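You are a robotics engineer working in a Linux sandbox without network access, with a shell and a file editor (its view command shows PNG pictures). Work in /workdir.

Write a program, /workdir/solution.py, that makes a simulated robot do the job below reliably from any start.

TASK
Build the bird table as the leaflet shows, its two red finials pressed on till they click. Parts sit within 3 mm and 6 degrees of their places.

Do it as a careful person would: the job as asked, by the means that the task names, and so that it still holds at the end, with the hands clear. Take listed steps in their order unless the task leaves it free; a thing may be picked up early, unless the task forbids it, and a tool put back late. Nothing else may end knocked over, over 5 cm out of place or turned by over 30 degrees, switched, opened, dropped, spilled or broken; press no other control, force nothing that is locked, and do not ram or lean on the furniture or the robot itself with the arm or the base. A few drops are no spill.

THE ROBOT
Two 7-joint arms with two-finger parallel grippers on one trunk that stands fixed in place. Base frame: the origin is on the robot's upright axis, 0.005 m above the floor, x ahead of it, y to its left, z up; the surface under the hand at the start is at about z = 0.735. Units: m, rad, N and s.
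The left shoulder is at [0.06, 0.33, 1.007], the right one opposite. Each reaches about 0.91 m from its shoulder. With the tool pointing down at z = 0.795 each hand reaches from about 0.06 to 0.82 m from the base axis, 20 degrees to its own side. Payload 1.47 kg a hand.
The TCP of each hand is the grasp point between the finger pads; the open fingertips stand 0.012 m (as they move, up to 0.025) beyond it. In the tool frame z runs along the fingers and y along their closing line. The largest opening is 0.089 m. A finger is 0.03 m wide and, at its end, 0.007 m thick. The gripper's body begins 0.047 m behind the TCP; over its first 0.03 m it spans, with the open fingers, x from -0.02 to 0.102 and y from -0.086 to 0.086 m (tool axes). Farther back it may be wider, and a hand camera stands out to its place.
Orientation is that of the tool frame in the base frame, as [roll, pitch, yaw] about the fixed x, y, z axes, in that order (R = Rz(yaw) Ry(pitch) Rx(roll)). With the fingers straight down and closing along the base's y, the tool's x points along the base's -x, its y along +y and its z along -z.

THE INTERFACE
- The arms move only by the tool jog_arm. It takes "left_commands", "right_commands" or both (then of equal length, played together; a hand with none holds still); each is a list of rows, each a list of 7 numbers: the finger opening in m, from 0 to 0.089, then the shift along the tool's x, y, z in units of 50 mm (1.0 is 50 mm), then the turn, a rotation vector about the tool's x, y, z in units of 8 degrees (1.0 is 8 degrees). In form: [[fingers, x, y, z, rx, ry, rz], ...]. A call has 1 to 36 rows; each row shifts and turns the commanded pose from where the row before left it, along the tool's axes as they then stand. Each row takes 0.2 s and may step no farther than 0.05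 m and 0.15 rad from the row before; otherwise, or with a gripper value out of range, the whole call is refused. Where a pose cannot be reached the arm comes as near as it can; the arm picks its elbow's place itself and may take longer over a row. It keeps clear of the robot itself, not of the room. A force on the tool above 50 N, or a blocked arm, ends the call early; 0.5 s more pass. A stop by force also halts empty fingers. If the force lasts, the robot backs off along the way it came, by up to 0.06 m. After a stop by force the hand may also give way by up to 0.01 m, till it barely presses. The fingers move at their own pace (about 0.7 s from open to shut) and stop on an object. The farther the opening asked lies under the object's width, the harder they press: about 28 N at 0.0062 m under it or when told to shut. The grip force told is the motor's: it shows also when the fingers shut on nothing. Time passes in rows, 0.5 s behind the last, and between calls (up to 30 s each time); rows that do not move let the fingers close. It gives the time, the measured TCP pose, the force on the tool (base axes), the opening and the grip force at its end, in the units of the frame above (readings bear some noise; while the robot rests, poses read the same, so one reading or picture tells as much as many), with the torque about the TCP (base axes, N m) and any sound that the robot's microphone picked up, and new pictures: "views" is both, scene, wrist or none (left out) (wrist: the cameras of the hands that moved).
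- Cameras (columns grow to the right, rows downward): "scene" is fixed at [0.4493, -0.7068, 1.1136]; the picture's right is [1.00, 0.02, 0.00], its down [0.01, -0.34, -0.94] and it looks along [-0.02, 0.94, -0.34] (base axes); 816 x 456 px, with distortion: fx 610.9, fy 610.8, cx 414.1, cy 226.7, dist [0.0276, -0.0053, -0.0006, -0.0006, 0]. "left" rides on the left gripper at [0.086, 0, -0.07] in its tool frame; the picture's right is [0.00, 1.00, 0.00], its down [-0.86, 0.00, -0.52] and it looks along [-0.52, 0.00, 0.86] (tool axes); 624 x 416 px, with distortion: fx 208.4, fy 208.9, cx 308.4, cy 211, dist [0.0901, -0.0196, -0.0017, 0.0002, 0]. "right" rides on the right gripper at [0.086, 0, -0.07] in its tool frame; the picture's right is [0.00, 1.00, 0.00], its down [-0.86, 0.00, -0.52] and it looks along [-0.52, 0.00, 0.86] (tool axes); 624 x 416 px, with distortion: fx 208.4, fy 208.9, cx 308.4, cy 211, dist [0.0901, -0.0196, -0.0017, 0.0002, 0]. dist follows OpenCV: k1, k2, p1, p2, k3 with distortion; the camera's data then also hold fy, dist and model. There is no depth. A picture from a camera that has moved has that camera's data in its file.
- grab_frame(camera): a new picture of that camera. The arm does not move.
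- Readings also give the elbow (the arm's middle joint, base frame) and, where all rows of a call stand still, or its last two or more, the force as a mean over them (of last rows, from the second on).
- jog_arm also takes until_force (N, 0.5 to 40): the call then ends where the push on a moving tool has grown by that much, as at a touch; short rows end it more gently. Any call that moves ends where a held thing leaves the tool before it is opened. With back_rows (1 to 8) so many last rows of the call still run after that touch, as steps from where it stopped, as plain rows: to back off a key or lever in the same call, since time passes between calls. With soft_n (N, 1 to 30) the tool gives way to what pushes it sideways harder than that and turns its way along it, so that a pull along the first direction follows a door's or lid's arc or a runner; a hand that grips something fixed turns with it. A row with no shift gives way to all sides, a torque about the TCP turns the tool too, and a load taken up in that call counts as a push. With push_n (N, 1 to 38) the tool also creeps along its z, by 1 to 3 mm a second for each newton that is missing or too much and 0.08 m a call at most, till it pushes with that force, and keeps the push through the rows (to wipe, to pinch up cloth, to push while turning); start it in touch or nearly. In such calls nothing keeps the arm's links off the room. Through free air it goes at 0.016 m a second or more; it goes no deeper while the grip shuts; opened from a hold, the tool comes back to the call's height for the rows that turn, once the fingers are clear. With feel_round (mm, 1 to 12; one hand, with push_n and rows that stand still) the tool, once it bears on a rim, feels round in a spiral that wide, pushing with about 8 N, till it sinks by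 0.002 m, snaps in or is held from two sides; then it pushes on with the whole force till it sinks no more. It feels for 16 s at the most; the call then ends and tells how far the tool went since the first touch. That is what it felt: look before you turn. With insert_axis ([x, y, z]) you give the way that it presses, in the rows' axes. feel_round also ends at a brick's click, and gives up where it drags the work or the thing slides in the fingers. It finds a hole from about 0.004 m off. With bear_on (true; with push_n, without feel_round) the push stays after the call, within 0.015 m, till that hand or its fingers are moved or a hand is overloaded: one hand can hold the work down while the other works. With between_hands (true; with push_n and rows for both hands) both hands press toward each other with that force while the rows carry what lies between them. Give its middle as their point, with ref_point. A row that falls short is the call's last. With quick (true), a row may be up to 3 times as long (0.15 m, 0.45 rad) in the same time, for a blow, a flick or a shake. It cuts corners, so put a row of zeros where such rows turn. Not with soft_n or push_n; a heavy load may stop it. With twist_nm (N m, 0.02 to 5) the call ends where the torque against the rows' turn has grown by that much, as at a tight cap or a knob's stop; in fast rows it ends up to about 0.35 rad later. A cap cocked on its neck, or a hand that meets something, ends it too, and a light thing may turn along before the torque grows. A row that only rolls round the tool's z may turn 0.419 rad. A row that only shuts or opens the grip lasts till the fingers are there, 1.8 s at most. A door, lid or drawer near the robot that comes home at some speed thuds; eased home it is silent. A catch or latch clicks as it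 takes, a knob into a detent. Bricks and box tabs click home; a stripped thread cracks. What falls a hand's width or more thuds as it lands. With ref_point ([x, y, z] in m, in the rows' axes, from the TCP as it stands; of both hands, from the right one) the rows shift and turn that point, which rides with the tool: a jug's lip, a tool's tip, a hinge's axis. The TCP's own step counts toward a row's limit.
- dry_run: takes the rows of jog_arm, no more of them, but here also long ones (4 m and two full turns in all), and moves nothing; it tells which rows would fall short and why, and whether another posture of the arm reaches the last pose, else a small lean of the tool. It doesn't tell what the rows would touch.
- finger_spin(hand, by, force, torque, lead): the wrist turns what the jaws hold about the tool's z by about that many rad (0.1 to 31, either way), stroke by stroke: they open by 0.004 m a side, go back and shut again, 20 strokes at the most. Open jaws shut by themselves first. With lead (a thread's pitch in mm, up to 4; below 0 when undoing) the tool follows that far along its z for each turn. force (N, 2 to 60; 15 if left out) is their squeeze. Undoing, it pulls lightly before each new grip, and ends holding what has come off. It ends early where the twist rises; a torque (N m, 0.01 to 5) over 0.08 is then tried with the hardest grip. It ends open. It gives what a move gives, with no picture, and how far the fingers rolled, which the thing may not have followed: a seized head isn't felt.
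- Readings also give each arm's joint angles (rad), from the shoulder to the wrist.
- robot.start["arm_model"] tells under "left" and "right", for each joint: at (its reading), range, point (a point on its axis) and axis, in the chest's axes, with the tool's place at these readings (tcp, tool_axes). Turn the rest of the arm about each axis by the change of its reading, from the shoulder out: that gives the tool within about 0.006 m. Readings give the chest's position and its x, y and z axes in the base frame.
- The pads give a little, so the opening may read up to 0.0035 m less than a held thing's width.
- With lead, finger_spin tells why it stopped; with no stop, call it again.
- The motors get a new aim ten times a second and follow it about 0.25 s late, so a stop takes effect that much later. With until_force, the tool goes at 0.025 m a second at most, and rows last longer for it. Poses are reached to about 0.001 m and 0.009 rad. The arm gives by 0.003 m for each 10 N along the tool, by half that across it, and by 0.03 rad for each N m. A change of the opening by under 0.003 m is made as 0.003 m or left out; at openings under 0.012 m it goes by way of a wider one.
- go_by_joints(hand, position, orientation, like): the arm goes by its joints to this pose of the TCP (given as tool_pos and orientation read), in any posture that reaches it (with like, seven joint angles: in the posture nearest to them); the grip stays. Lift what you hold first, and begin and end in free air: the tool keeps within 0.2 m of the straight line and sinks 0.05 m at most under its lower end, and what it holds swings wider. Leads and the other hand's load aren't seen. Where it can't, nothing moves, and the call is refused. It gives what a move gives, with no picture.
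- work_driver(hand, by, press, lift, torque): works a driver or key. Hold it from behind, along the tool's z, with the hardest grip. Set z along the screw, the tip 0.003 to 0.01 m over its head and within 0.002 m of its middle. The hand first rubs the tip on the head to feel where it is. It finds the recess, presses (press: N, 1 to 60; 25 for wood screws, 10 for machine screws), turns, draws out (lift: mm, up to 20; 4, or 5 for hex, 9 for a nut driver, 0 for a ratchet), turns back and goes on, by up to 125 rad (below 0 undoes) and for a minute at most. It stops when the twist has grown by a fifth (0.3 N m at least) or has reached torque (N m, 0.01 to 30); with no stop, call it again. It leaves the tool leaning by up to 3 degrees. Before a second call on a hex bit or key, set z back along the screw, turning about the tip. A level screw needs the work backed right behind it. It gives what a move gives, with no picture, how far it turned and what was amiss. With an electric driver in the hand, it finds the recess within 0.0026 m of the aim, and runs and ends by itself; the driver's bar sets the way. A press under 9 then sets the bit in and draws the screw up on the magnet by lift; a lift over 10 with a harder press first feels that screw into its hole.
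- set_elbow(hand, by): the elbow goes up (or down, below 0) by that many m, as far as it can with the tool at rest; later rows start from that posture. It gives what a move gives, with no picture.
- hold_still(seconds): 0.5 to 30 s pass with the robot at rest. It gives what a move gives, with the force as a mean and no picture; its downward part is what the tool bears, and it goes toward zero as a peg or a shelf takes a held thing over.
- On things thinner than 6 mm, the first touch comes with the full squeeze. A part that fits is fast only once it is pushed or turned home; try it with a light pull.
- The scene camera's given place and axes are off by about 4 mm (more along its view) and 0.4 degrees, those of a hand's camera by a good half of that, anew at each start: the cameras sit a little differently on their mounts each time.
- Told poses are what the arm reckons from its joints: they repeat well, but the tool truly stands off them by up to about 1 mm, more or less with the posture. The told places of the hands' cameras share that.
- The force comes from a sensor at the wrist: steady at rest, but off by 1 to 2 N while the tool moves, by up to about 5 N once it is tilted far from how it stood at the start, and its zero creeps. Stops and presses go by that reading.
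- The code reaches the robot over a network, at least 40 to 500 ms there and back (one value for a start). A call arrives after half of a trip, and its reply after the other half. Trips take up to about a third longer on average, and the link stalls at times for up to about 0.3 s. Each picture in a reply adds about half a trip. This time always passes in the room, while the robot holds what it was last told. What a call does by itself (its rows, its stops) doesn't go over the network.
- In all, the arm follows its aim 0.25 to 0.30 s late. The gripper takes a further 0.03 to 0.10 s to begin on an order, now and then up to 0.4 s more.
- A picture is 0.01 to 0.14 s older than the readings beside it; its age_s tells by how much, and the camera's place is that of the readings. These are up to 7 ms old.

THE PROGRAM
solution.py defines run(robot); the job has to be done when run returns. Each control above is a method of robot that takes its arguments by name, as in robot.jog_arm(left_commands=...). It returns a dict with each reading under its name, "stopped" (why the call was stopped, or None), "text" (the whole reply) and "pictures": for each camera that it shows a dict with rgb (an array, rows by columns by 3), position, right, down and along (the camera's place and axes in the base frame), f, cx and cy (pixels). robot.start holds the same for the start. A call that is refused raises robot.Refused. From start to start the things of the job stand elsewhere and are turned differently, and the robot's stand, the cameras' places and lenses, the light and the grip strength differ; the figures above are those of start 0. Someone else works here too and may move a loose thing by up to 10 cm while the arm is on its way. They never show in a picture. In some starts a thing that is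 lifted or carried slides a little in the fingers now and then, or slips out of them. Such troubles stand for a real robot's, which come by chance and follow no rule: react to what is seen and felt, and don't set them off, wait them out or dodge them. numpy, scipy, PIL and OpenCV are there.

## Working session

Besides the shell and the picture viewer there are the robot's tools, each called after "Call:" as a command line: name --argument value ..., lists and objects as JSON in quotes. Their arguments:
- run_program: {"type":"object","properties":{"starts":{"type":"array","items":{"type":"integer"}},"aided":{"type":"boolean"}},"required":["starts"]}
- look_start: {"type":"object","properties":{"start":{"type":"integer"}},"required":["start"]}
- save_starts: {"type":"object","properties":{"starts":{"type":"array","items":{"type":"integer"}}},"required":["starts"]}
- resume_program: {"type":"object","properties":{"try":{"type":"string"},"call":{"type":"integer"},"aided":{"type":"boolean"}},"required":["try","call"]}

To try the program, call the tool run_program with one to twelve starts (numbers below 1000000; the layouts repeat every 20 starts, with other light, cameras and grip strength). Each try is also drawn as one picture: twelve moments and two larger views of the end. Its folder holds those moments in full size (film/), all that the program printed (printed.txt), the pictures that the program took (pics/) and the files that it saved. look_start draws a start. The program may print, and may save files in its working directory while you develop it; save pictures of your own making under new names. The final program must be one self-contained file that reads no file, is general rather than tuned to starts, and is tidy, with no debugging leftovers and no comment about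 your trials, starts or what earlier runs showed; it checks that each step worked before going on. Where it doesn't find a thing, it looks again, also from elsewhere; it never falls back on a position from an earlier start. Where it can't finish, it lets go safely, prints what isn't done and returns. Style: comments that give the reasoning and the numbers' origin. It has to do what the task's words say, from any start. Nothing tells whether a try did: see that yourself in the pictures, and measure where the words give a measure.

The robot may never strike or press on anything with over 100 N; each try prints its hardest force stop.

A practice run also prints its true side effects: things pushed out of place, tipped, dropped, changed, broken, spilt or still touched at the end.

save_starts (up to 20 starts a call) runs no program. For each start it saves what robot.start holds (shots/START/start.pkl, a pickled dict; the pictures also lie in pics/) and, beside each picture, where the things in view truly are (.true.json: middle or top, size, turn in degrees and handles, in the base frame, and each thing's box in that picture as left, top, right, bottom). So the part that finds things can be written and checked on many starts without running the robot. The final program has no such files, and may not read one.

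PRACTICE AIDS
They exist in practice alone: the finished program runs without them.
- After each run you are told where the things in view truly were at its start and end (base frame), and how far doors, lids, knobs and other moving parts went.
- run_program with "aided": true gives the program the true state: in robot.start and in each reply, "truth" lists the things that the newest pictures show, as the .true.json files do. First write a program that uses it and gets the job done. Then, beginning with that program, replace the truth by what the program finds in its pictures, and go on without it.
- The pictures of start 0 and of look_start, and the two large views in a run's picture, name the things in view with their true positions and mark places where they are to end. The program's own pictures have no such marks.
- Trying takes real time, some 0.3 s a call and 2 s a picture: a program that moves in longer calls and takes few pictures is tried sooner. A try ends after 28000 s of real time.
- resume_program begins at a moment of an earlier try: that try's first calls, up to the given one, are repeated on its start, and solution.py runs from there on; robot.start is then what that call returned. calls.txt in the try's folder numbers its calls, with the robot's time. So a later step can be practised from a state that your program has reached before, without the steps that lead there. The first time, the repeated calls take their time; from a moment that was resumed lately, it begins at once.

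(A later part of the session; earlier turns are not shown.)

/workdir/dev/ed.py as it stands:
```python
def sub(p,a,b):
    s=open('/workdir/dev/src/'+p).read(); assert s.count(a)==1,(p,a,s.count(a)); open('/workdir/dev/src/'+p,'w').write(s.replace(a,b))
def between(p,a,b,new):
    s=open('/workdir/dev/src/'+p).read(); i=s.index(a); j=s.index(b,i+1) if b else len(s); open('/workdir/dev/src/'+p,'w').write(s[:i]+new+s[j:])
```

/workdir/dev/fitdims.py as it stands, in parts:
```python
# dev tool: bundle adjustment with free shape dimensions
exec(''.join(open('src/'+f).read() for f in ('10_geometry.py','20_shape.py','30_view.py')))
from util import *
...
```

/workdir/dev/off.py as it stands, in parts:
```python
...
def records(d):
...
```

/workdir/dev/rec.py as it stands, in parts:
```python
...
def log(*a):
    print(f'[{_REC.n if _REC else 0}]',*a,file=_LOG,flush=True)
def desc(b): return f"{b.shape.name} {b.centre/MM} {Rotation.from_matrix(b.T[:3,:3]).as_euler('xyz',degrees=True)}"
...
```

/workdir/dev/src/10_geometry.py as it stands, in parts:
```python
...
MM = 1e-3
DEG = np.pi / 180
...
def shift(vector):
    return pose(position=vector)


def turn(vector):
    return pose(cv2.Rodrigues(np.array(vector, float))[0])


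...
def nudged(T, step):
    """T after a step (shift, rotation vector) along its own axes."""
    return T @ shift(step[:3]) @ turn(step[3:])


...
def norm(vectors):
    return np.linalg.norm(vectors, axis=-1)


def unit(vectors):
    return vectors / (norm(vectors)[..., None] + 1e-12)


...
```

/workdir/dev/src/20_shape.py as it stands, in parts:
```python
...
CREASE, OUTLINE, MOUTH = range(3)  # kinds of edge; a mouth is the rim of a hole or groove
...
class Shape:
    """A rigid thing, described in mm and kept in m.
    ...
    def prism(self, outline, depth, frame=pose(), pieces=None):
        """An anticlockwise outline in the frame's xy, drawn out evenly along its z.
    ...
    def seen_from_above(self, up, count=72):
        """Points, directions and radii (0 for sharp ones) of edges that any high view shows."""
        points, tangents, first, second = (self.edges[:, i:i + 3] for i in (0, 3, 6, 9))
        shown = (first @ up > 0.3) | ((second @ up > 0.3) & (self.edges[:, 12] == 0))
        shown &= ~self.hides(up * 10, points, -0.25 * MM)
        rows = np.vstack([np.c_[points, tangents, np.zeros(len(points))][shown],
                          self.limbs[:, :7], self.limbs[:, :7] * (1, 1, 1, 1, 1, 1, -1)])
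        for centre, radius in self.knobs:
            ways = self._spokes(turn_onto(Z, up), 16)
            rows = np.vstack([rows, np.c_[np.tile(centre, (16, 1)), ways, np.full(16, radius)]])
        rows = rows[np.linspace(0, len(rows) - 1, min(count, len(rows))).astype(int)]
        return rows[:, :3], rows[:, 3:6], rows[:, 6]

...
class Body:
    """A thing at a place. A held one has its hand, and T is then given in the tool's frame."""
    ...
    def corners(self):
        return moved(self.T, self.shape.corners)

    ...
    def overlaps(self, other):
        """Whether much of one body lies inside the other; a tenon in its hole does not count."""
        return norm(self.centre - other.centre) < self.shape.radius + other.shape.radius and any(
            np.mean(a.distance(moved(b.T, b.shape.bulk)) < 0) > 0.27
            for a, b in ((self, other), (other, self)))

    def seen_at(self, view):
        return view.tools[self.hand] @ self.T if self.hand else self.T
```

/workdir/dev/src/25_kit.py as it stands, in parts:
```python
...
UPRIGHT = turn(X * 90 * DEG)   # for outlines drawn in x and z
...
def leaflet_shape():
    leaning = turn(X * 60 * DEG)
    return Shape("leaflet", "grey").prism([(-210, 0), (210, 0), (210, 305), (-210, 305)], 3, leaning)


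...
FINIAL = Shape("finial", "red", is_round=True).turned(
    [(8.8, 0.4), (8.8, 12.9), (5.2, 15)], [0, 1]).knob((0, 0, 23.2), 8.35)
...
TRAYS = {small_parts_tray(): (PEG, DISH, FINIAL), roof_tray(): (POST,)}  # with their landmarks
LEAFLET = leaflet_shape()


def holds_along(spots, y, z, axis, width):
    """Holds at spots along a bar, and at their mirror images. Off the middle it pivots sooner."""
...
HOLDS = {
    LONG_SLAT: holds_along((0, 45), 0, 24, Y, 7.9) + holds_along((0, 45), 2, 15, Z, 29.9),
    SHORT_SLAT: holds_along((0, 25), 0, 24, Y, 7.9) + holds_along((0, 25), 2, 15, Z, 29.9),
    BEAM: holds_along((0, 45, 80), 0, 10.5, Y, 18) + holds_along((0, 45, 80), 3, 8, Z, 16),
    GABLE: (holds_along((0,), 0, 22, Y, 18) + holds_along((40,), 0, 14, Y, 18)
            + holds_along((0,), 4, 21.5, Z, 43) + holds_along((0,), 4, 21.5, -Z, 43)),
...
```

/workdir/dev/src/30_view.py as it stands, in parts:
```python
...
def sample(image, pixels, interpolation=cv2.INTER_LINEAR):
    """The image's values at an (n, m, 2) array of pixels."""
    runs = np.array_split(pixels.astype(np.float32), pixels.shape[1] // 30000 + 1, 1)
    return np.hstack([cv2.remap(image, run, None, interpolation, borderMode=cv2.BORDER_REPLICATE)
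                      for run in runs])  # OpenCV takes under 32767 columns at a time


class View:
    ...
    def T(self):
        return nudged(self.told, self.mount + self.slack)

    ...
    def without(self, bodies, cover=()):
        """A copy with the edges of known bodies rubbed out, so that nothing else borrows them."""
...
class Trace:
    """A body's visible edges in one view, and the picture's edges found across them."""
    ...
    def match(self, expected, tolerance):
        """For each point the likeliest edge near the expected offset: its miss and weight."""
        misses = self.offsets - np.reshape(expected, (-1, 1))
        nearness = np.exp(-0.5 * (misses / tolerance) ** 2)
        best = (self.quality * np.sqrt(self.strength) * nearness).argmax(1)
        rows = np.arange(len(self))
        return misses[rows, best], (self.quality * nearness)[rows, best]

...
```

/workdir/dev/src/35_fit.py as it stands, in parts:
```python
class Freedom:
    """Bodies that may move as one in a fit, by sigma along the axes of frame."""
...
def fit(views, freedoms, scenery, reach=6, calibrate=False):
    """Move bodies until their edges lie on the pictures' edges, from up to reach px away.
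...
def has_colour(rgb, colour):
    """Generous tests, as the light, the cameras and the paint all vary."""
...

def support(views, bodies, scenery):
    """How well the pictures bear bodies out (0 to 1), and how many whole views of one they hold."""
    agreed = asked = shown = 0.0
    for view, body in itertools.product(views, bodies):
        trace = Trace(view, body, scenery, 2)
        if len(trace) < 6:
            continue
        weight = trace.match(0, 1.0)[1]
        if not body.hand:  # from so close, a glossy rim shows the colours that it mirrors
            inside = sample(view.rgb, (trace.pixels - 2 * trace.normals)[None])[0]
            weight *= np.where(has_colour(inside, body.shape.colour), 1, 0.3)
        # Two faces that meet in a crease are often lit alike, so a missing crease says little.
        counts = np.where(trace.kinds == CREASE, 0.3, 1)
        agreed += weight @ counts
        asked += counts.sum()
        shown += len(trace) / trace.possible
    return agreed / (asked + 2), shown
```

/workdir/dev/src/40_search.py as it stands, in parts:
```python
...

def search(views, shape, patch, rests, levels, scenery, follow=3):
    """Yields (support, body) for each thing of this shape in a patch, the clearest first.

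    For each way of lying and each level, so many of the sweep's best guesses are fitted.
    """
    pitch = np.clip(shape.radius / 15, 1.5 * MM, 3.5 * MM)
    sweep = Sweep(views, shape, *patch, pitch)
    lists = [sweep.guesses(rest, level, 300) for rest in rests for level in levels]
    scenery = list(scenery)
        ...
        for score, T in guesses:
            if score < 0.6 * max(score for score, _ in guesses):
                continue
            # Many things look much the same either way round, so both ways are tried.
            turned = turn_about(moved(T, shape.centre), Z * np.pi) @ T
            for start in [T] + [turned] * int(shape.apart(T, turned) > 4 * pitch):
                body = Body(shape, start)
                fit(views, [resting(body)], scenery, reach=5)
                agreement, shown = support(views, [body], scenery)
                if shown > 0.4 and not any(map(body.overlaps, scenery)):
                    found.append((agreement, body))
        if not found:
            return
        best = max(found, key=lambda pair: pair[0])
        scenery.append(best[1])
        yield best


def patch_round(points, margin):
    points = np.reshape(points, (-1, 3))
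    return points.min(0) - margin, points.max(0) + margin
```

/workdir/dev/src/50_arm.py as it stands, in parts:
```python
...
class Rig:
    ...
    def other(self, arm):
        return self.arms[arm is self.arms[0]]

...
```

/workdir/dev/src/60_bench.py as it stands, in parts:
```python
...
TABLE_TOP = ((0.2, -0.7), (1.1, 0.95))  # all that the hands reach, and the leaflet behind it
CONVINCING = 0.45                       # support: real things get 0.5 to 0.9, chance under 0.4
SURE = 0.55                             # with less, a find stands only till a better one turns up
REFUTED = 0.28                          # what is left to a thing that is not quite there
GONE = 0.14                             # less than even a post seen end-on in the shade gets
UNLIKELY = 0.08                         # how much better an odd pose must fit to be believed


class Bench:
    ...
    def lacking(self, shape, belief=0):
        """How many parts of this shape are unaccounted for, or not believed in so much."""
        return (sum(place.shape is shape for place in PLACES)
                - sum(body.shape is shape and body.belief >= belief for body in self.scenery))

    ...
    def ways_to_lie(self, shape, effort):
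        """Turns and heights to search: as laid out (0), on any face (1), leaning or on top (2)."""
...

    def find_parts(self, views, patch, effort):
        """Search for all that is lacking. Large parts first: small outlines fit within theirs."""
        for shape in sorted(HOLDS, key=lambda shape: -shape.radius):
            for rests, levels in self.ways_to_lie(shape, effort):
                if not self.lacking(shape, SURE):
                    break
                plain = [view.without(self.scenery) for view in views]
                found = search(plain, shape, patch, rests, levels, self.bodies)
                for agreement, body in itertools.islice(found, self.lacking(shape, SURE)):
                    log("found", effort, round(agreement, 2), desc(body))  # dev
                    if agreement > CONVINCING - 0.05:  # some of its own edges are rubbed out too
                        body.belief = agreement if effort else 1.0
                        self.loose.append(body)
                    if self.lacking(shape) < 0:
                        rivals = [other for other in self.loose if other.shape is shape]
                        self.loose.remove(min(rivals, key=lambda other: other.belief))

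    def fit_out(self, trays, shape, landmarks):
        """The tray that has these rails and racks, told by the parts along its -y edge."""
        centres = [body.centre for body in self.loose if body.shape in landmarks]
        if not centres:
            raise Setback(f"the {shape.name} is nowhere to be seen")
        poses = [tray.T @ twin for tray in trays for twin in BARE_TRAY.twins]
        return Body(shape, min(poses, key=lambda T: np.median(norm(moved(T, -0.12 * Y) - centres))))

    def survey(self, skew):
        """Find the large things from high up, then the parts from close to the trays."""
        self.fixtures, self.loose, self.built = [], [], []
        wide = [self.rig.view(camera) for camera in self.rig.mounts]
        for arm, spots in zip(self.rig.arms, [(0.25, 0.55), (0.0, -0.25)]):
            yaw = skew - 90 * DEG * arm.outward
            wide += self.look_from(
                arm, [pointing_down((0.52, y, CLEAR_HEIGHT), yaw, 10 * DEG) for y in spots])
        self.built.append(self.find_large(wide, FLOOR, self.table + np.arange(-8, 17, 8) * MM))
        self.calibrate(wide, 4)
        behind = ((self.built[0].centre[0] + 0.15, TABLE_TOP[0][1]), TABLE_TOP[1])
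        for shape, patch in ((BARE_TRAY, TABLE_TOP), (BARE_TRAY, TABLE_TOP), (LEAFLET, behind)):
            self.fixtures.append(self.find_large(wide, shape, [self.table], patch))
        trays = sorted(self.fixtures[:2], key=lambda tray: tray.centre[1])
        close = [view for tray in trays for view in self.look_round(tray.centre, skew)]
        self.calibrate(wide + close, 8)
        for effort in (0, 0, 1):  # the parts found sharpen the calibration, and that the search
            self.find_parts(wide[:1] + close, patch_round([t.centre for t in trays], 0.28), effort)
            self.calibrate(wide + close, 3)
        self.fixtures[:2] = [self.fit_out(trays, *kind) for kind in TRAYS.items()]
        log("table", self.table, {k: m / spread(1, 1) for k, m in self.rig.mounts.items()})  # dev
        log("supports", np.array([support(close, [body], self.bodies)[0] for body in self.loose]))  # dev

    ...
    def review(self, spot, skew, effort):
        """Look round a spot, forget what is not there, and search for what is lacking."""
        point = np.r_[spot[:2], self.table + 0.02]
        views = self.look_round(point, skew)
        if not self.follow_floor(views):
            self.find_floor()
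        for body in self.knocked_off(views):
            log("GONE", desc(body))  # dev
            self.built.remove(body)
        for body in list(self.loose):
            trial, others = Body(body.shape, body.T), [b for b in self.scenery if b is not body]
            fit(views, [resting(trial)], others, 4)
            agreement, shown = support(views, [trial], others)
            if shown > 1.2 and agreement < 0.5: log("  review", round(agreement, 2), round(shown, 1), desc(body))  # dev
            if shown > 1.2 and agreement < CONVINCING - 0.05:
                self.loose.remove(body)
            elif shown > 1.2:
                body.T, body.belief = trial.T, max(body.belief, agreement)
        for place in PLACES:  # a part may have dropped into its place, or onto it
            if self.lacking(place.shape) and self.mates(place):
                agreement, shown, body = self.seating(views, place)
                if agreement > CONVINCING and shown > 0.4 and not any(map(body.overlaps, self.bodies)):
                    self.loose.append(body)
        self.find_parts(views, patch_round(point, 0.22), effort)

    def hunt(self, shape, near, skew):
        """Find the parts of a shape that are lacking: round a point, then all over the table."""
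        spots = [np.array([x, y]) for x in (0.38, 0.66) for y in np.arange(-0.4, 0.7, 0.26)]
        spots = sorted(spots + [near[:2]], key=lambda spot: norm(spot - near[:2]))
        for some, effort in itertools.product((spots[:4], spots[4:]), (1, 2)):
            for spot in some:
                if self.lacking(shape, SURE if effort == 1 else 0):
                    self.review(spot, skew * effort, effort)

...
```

View /workdir/tmp/a.png

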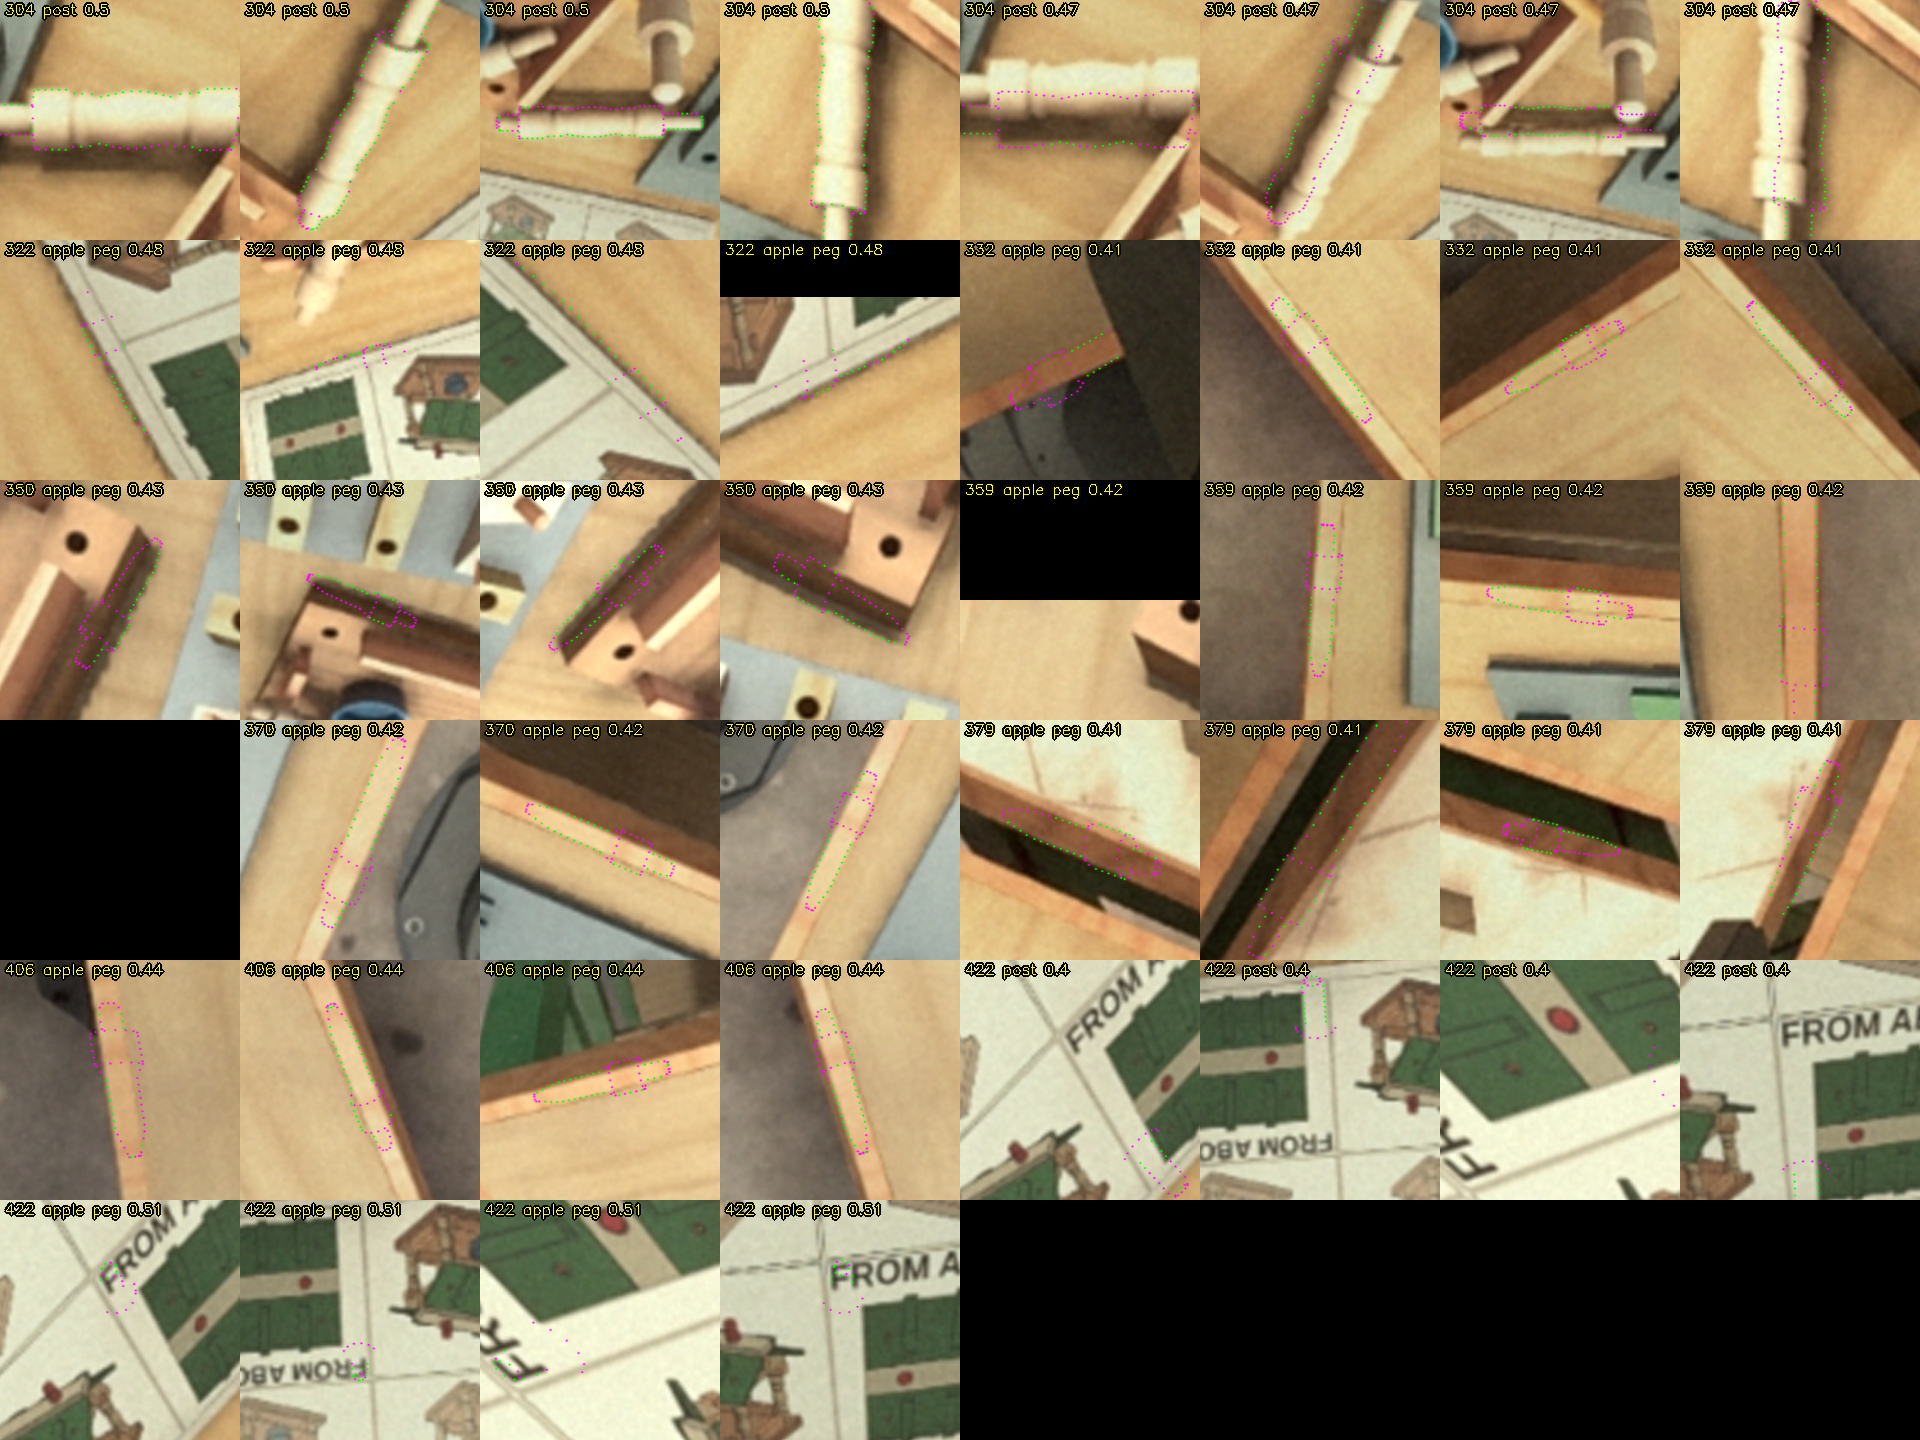

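```bash
cd /workdir/dev && cat > t27.py <<'EOF'
from t26 import *
def parts(views,body,scenery):
    A=np.zeros((2,2))
    for view in views:
        trace=Trace(view,body,scenery,2)
        if len(trace)<6: continue
        w=trace.match(0,1.0)[1]
        inside = sample(view.rgb, (trace.pixels - 2 * trace.normals)[None])[0]
        w*=np.where(has_colour(inside, body.shape.colour), 1, 0.3)
        c=np.where(trace.kinds == CREASE, 0.3, 1)
        ax=body.T[:3,2 if body.shape.is_round else 0]
        cross=np.abs(unit(trace.gain)@ax)>0.35
        for k,m in enumerate((~cross,cross)): A[k]+=[w[m]@c[m],c[m].sum()]
    return A[:,0]/(A[:,1]+2),A[:,1]
for d in sys.argv[1:]:
    R=records(d)
    for n,s,body in finds(d):
        if s>0.3 and body.shape is not FINIAL and n>40:
            b=dumpbefore(d,n); V=lastviews(R,b,n)
            others=[x for x in b.bodies if not x.overlaps(body) and not (x.shape is body.shape and x in b.loose)]
            P=[v.without(others) for v in V]
            print(d[-2:],n,body.shape.name,s,*parts(P,body,others)[:1],round((body.corners[:,2].min()-b.table)/MM),end=' | ')
    print()
EOF
python t27.py 017_start62 017_start72 017_start73 017_start76 018_start78 018_start80 018_start81 018_start83 018_start84 019_start{88,90,91,92,94,96,97,98}
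```

```text
62 52 wall plate 0.84 [0.78 0.82] -1 | 62 74 gable 0.63 [0.69 0.53] 10 | 62 98 ridge beam 0.58 [0.72 0.49] 10 | 62 98 wall plate 0.7 [0.72 0.59] 10 | 62 98 long slat 0.65 [0.55 0.63] 13 | 62 98 short slat 0.48 [0.61 0.23] 8 | 62 121 ridge cap 0.74 [0.76 0.78] -1 | Traceback (most recent call last):
  File "/workdir/dev/t27.py", line 19, in <module>
    b=dumpbefore(d,n); V=lastviews(R,b,n)
  File "/workdir/dev/t26.py", line 16, in dumpbefore
    return loadbench(d,max(x for x in c if x[0]<n)[1])
                       ~~~^^^^^^^^^^^^^^^^^^^^^^^^
ValueError: max() iterable argument is empty
```

```bash
cd /workdir/dev && sed -i 's/max(x for x in c if x\[0\]<n)/max((x for x in c if x[0]<n),default=min(c))/' t26.py; python t27.py 017_start72 017_start73 017_start76 018_start78 018_start80 018_start81 018_start83 018_start84 019_start{88,90,91,92,94,96,97,98}
```

```text
72 53 short slat 0.7 [0.75 0.62] -1 | 72 135 long slat 0.82 [0.87 0.7 ] -1 | 72 203 apple peg 0.47 [0.55 0.27] -2 | 72 260 seed dish 0.72 [0.73 0.66] 11 | 72 305 post 0.64 [0.7  0.55] 0 | 
73 123 long slat 0.7 [0.7  0.66] 9 | 73 316 wall plate 0.92 [0.93 0.89] 10 | 
76 334 wall plate 0.81 [0.86 0.67] 10 | 76 499 ridge cap 0.72 [0.59 0.61] -1 | 
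78 76 short slat 0.64 [0.63 0.64] 11 | 
80 467 ridge cap 0.7 [0.66 0.75] 15 | 80 485 ridge cap 0.76 [0.75 0.78] 16 | 
81 316 post 0.56 [0.59 0.49] -1 | 81 316 post 0.42 [0.47 0.34] -3 | 81 316 apple peg 0.41 [0.63 0.03] -2 | 
83 442 roof panel 0.63 [0.59 0.66] 10 | 
84 423 roof panel 0.59 [0.55 0.61] 10 | 84 507 ridge cap 0.76 [0.73 0.79] 10 | 84 527 ridge cap 0.76 [0.78 0.73] 10 | 
88 505 roof panel 0.67 [0.65 0.68] 8 | 
90 128 long slat 0.72 [0.74 0.68] 0 | 
91 516 ridge cap 0.46 [0.64 0.26] -1 | 91 528 ridge cap 0.44 [0.   0.49] -5 | 91 538 ridge cap 0.32 [0.34 0.29] -4 | 91 601 ridge cap 0.43 [0.54 0.02] -5 | 
92 56 short slat 0.69 [0.68 0.68] 18 | 92 135 long slat 0.6 [0.59 0.61] 12 | 92 622 gable 0.74 [0.78 0.66] 11 | 
94 583 ridge cap 0.32 [0.34 0.19] -11 | 94 593 ridge cap 0.41 [0.   0.43] 4 | 94 607 ridge cap 0.62 [0.7  0.51] 10 | 
96 491 ridge cap 0.73 [0.78 0.66] 0 | 96 509 ridge cap 0.74 [0.72 0.75] 0 | 
97 304 post 0.5 [0.56 0.44] 7 | 97 304 post 0.47 [0.38 0.16] -6 | 97 304 apple peg 0.38 [0.51 0.16] 23 | 97 314 post 0.34 [0.45 0.14] 26 | 97 314 apple peg 0.32 [0.44 0.03] -6 | 97 322 post 0.37 [0.53 0.09] -8 | 97 322 apple peg 0.48 [0.64 0.07] -4 | 97 332 apple peg 0.41 [0.51 0.03] -5 | 97 340 post 0.45 [0.74 0.06] -6 | 97 340 apple peg 0.34 [0.51 0.1 ] 6 | 97 350 apple peg 0.43 [0.49 0.14] -4 | 97 359 post 0.34 [0.48 0.06] -5 | 97 359 apple peg 0.42 [0.57 0.04] -6 | 97 370 apple peg 0.42 [0.57 0.03] -8 | 97 379 post 0.34 [0.48 0.09] -14 | 97 379 apple peg 0.41 [0.55 0.05] 30 | 97 387 post 0.33 [0.46 0.06] 29 | 97 387 apple peg 0.41 [0.55 0.03] 29 | 97 396 apple peg 0.36 [0.55 0.  ] -5 | 97 406 post 0.34 [0.39 0.17] -11 | 97 406 apple peg 0.44 [0.52 0.07] -9 | 97 416 post 0.36 [0.58 0.06] -7 | 97 416 apple peg 0.4 [0.42 0.34] 14 | 97 422 post 0.4 [0.45 0.19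] 17 | 97 422 apple peg 0.51 [0.5 0.4] 15 | 97 430 post 0.45 [0.63 0.1 ] -11 | 97 438 post 0.34 [0.47 0.12] 12 | 97 446 post 0.41 [0.51 0.21] 4 | 97 454 post 0.44 [0.62 0.07] 15 | 97 462 post 0.31 [0.53 0.09] 9 | 97 470 post 0.4 [0.58 0.08] -9 | 97 478 post 0.46 [0.61 0.11] 15 | 97 486 post 0.46 [0.65 0.09] -9 | 97 494 post 0.38 [0.51 0.11] -8 | 
98 130 long slat 0.65 [0.66 0.6 ] 10 | 98 336 wall plate 0.84 [0.89 0.77] 10 | 
```

```bash
cd /workdir/dev && cp -r src src_v2 && cat > /tmp/e7.py <<'EOF'
import sys; sys.path.insert(0,'/workdir/dev')
from ed import *
sub('35_fit.py','''def support(views, bodies, scenery):
    """How well the pictures bear bodies out (0 to 1), and how many whole views of one they hold."""
    agreed = asked = shown = 0.0
''','''def support(views, bodies, scenery, strict=False):
    """How well the pictures bear bodies out (0 to 1), and how many whole views of one they hold.

    Any long edge will pass for a part's side, so strict asks as much of its ends and shoulders.
    """
    agreed, asked, shown = np.zeros(2), np.zeros(2), 0.0
''')
sub('35_fit.py','''        agreed += weight @ counts
        asked += counts.sum()
        shown += len(trace) / trace.possible
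    return agreed / (asked + 2), shown
''','''        crosswise = np.abs(unit(trace.gain) @ body.seen_at(view)[:3, :3] @ body.shape.axis) > 0.35
        agreed += np.bincount(crosswise, weight * counts, 2)
        asked += np.bincount(crosswise, counts, 2)
        shown += len(trace) / trace.possible
    if strict:
        return np.sqrt(np.prod(agreed / (asked + 2))), shown
    return agreed.sum() / (asked.sum() + 2), shown
''')
sub('40_search.py','def search(views, shape, patch, rests, levels, scenery, follow=3):','def search(views, shape, patch, rests, levels, scenery, follow=3, strict=False):')
sub('40_search.py','agreement, shown = support(views, [body], scenery)','agreement, shown = support(views, [body], scenery, strict)')
sub('40_search.py','''def patch_round(''','''def find_lean(views, body, scenery):
    """Fit a fallen part from slants round about, as it may lean on something; gives its support."""
    shape, dice = body.shape, np.random.default_rng(0)
    levers = [norm(np.cross(shape.corners - shape.centre, axis)).max() for axis in np.eye(3)]
    sigma = np.r_[np.full(3, 4 * MM), np.minimum(9 * MM / np.array(levers), 20 * DEG)]
    first = best = support(views, [body], scenery, True)[0], body.T
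    for trial_number in range(50):
        if best[0] > 0.7 or trial_number > 20 and best[0] < REFUTED:
            break
        middle = nudged(best[1] @ shift(shape.centre), dice.normal(0, sigma))
        trial = Body(shape, middle @ shift(-shape.centre))
        fit(views, [Freedom([trial], sigma, middle)], scenery, 7)
        agreement, shown = support(views, [trial], scenery, True)
        if agreement > best[0] and shown > 0.4 and not any(map(trial.overlaps, scenery)):
            best = agreement, trial.T
    agreement, body.T = best if best[0] > first[0] + UNLIKELY else first
    return agreement


def patch_round(''')
consts='''CONVINCING = 0.45                       # support: real things get 0.5 to 0.9, chance under 0.4
SURE = 0.55                             # with less, a find stands only till a better one turns up
REFUTED = 0.28                          # what is left to a thing that is not quite there
GONE = 0.14                             # less than even a post seen end-on in the shade gets
UNLIKELY = 0.08                         # how much better an odd pose must fit to be believed
'''
sub('60_bench.py',consts,'')
sub('35_fit.py','def support(','''CONVINCING = 0.45  # support: real things get 0.5 to 0.9, chance under 0.4
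REFUTED = 0.28     # what is left to a thing that is not quite there; by the strict measure, chance
GONE = 0.14        # less than even a post seen end-on in the shade gets
UNLIKELY = 0.08    # how much better an odd pose must fit to be believed


def support(''')
between('60_bench.py','    def find_parts(','    def fit_out(','''    def find_parts(self, views, patch, effort):
        """Search for all that is lacking. Large parts first: small outlines fit within theirs."""
        for shape in sorted(HOLDS, key=lambda shape: -shape.radius):
            for rests, levels in self.ways_to_lie(shape, effort):
                wanted = self.lacking(shape, CONVINCING)
                plain = [view.without(self.scenery) for view in views if wanted]
                found = search(plain, shape, patch, rests, levels, self.bodies, strict=effort > 0)
                for agreement, body in itertools.islice(found, wanted and wanted + effort):
                    before = agreement  # dev
                    if effort:
                        body.belief = agreement = find_lean(plain, body, self.bodies)
                    log("found", effort, round(agreement, 2), desc(body), round(before, 2))  # dev
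                    if agreement > (REFUTED + 0.05 if effort else CONVINCING - 0.05):
                        self.admit(body)
                    if not self.lacking(shape, CONVINCING):
                        break

    def admit(self, body):
        """Take a find for real. Doubtful ones stand only till a better one turns up."""
        self.loose.append(body)
        if self.lacking(body.shape) < 0:
            rivals = [other for other in self.loose if other.shape is body.shape]
            self.loose.remove(min(rivals, key=lambda other: other.belief))

''')
sub('60_bench.py','SURE if effort == 1','CONVINCING if effort == 1')
sub('60_bench.py','''                body.T, body.belief = trial.T, max(body.belief, agreement)
''','''                body.T = trial.T
                body.belief = max(body.belief, support(views, [body], others, True)[0])
''')
sub('60_bench.py','''        self.fixtures[:2] = [self.fit_out(trays, *kind) for kind in TRAYS.items()]
''','''        self.fixtures[:2] = [self.fit_out(trays, *kind) for kind in TRAYS.items()]
        self.fixtures[2].shape = LEAFLET_STAND
''')
sub('25_kit.py','''LEAFLET = leaflet_shape()
''','''LEAFLET = leaflet_shape()
LEAFLET_STAND = Shape("leaflet's stand", "grey").prism(
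    [(-2, 0), (165, 0), (165, 264), (151, 264)], 420, turn(Z * 90 * DEG) @ UPRIGHT)
''')
sub('20_shape.py','''        rows = rows[np.linspace(0, len(rows) - 1, min(count, len(rows))).astype(int)]
''','''        weights = np.cumsum(np.where(np.abs(rows[:, 3:6] @ self.axis) < 0.9, 2, 1))  # ends tell more
        rows = rows[np.searchsorted(weights, np.linspace(1, weights[-1], min(count, weights[-1])))]
''')
EOF
python /tmp/e7.py; sed -n '/^class Shape/,/def prism/p' src/20_shape.py; grep -n "SURE" src/*; cat t13.py
```

```text
class Shape:
    """A rigid thing, described in mm and kept in m.

    edges   points on sharp edges, for the cameras to find
    limbs   points on the axes of round pieces, whose outline depends on the viewpoint
    solids  convex pieces (as planes), which hide things and take up room
    skin    points on the surface, for keeping clear of it
    """

    def __init__(self, name, colour, flips=(), is_round=False):
        self.name, self.colour = name, colour
        self.flips = flips              # axes about which half a turn leaves it the same
        self.is_round = is_round        # any turn about z leaves it the same
        self.edges = np.zeros((0, 13))  # point, tangent, both faces' normals, is a mouth
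        self.limbs = np.zeros((0, 8))   # point, axis, radius, slope of the radius
        self.knobs = []                 # centres and radii of balls
        self.solids = np.zeros((0, SIDES + 2, 4))
        self.bounds = np.zeros((0, 4))  # a sphere round each solid
        self.skin = np.zeros((0, 3))
        self.corners = np.zeros((0, 3))
        self.bulk = np.zeros((0, 3))    # points well inside the solids

    def _edge(self, points, tangents, first, second, mouth):
        columns = np.broadcast_arrays(points * MM, tangents, first, second)
        rows = np.c_[np.hstack(columns), np.full(len(points), mouth)]
        self.edges = np.vstack([self.edges, rows])

    def _line(self, a, b, first, second, mouth=False):
        # The count grows with the root of the length, so short ends have their say too.
        count = int(1.3 * np.sqrt(norm(b - a)) - 0.5)
        along = (np.arange(count)[:, None] + 0.8) / (count + 0.6)
        self._edge(a + along * (b - a), unit(b - a), first, second, mouth)

    def _solid(self, corners):
        corners = corners * MM
        planes = ConvexHull(corners).equations
        alike = planes[:, :3] @ planes[:, :3].T > 0.9999
        planes = planes[np.unique(alike.argmax(1))]
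        self.solids = np.vstack([self.solids, np.resize(planes, (1, SIDES + 2, 4))])
        self.corners = np.vstack([self.corners, corners])
        middle = corners.mean(0)
        self.bounds = np.vstack([self.bounds, np.r_[middle, norm(corners - middle).max()]])
        inner = np.linspace(middle, corners[::len(corners) // 8 | 1], 4, False)
        self.bulk = np.vstack([self.bulk, inner.reshape(-1, 3)])

    @staticmethod
    def _between(a, b, pitch=4.0):
        return np.linspace(a, b, int(np.max(norm(b - a)) / pitch) + 2)

    @staticmethod
    def _spokes(frame, count):
        angles = np.arange(count)[:, None] * 2 * np.pi / count
        return np.cos(angles) * frame[:3, 0] + np.sin(angles) * frame[:3, 1]

    def prism(self, outline, depth, frame=pose(), pieces=None):
# survey replay: t13.py run...
import os; os.environ['OPENBLAS_NUM_THREADS']='1'
import off
from off import *
def resurvey(d,verbose=False):
    L=[]; off.log=lambda *a: L.append(' '.join(map(str,a)))
    R=records(d); rig=Rig(Fake(R)); b=Bench(rig)
    ns=iter([n for n in range(1,45) if R[n][0]=='grab_frame'])
    view=Rig.view
    def nxt(*a):
        del rig.view; v=viewat(R,b,next(ns)); rig.view=nxt; V.append(v); return v
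    V=[]; rig.view=nxt
    b.look_from=lambda arm,poses:[nxt() for _ in poses]
    t=time.time(); b.survey(0); del rig.view
    if verbose: print('\n'.join(L))
    print(d,'lack',[s.name for s in HOLDS if b.lacking(s)],round(time.time()-t),'s',[l[6:10] for l in L[:4]],L[-1],rss(),flush=True)
    return R,b,V
if __name__=='__main__':
    for d in sys.argv[1:]: resurvey(d,len(sys.argv)==2)
```

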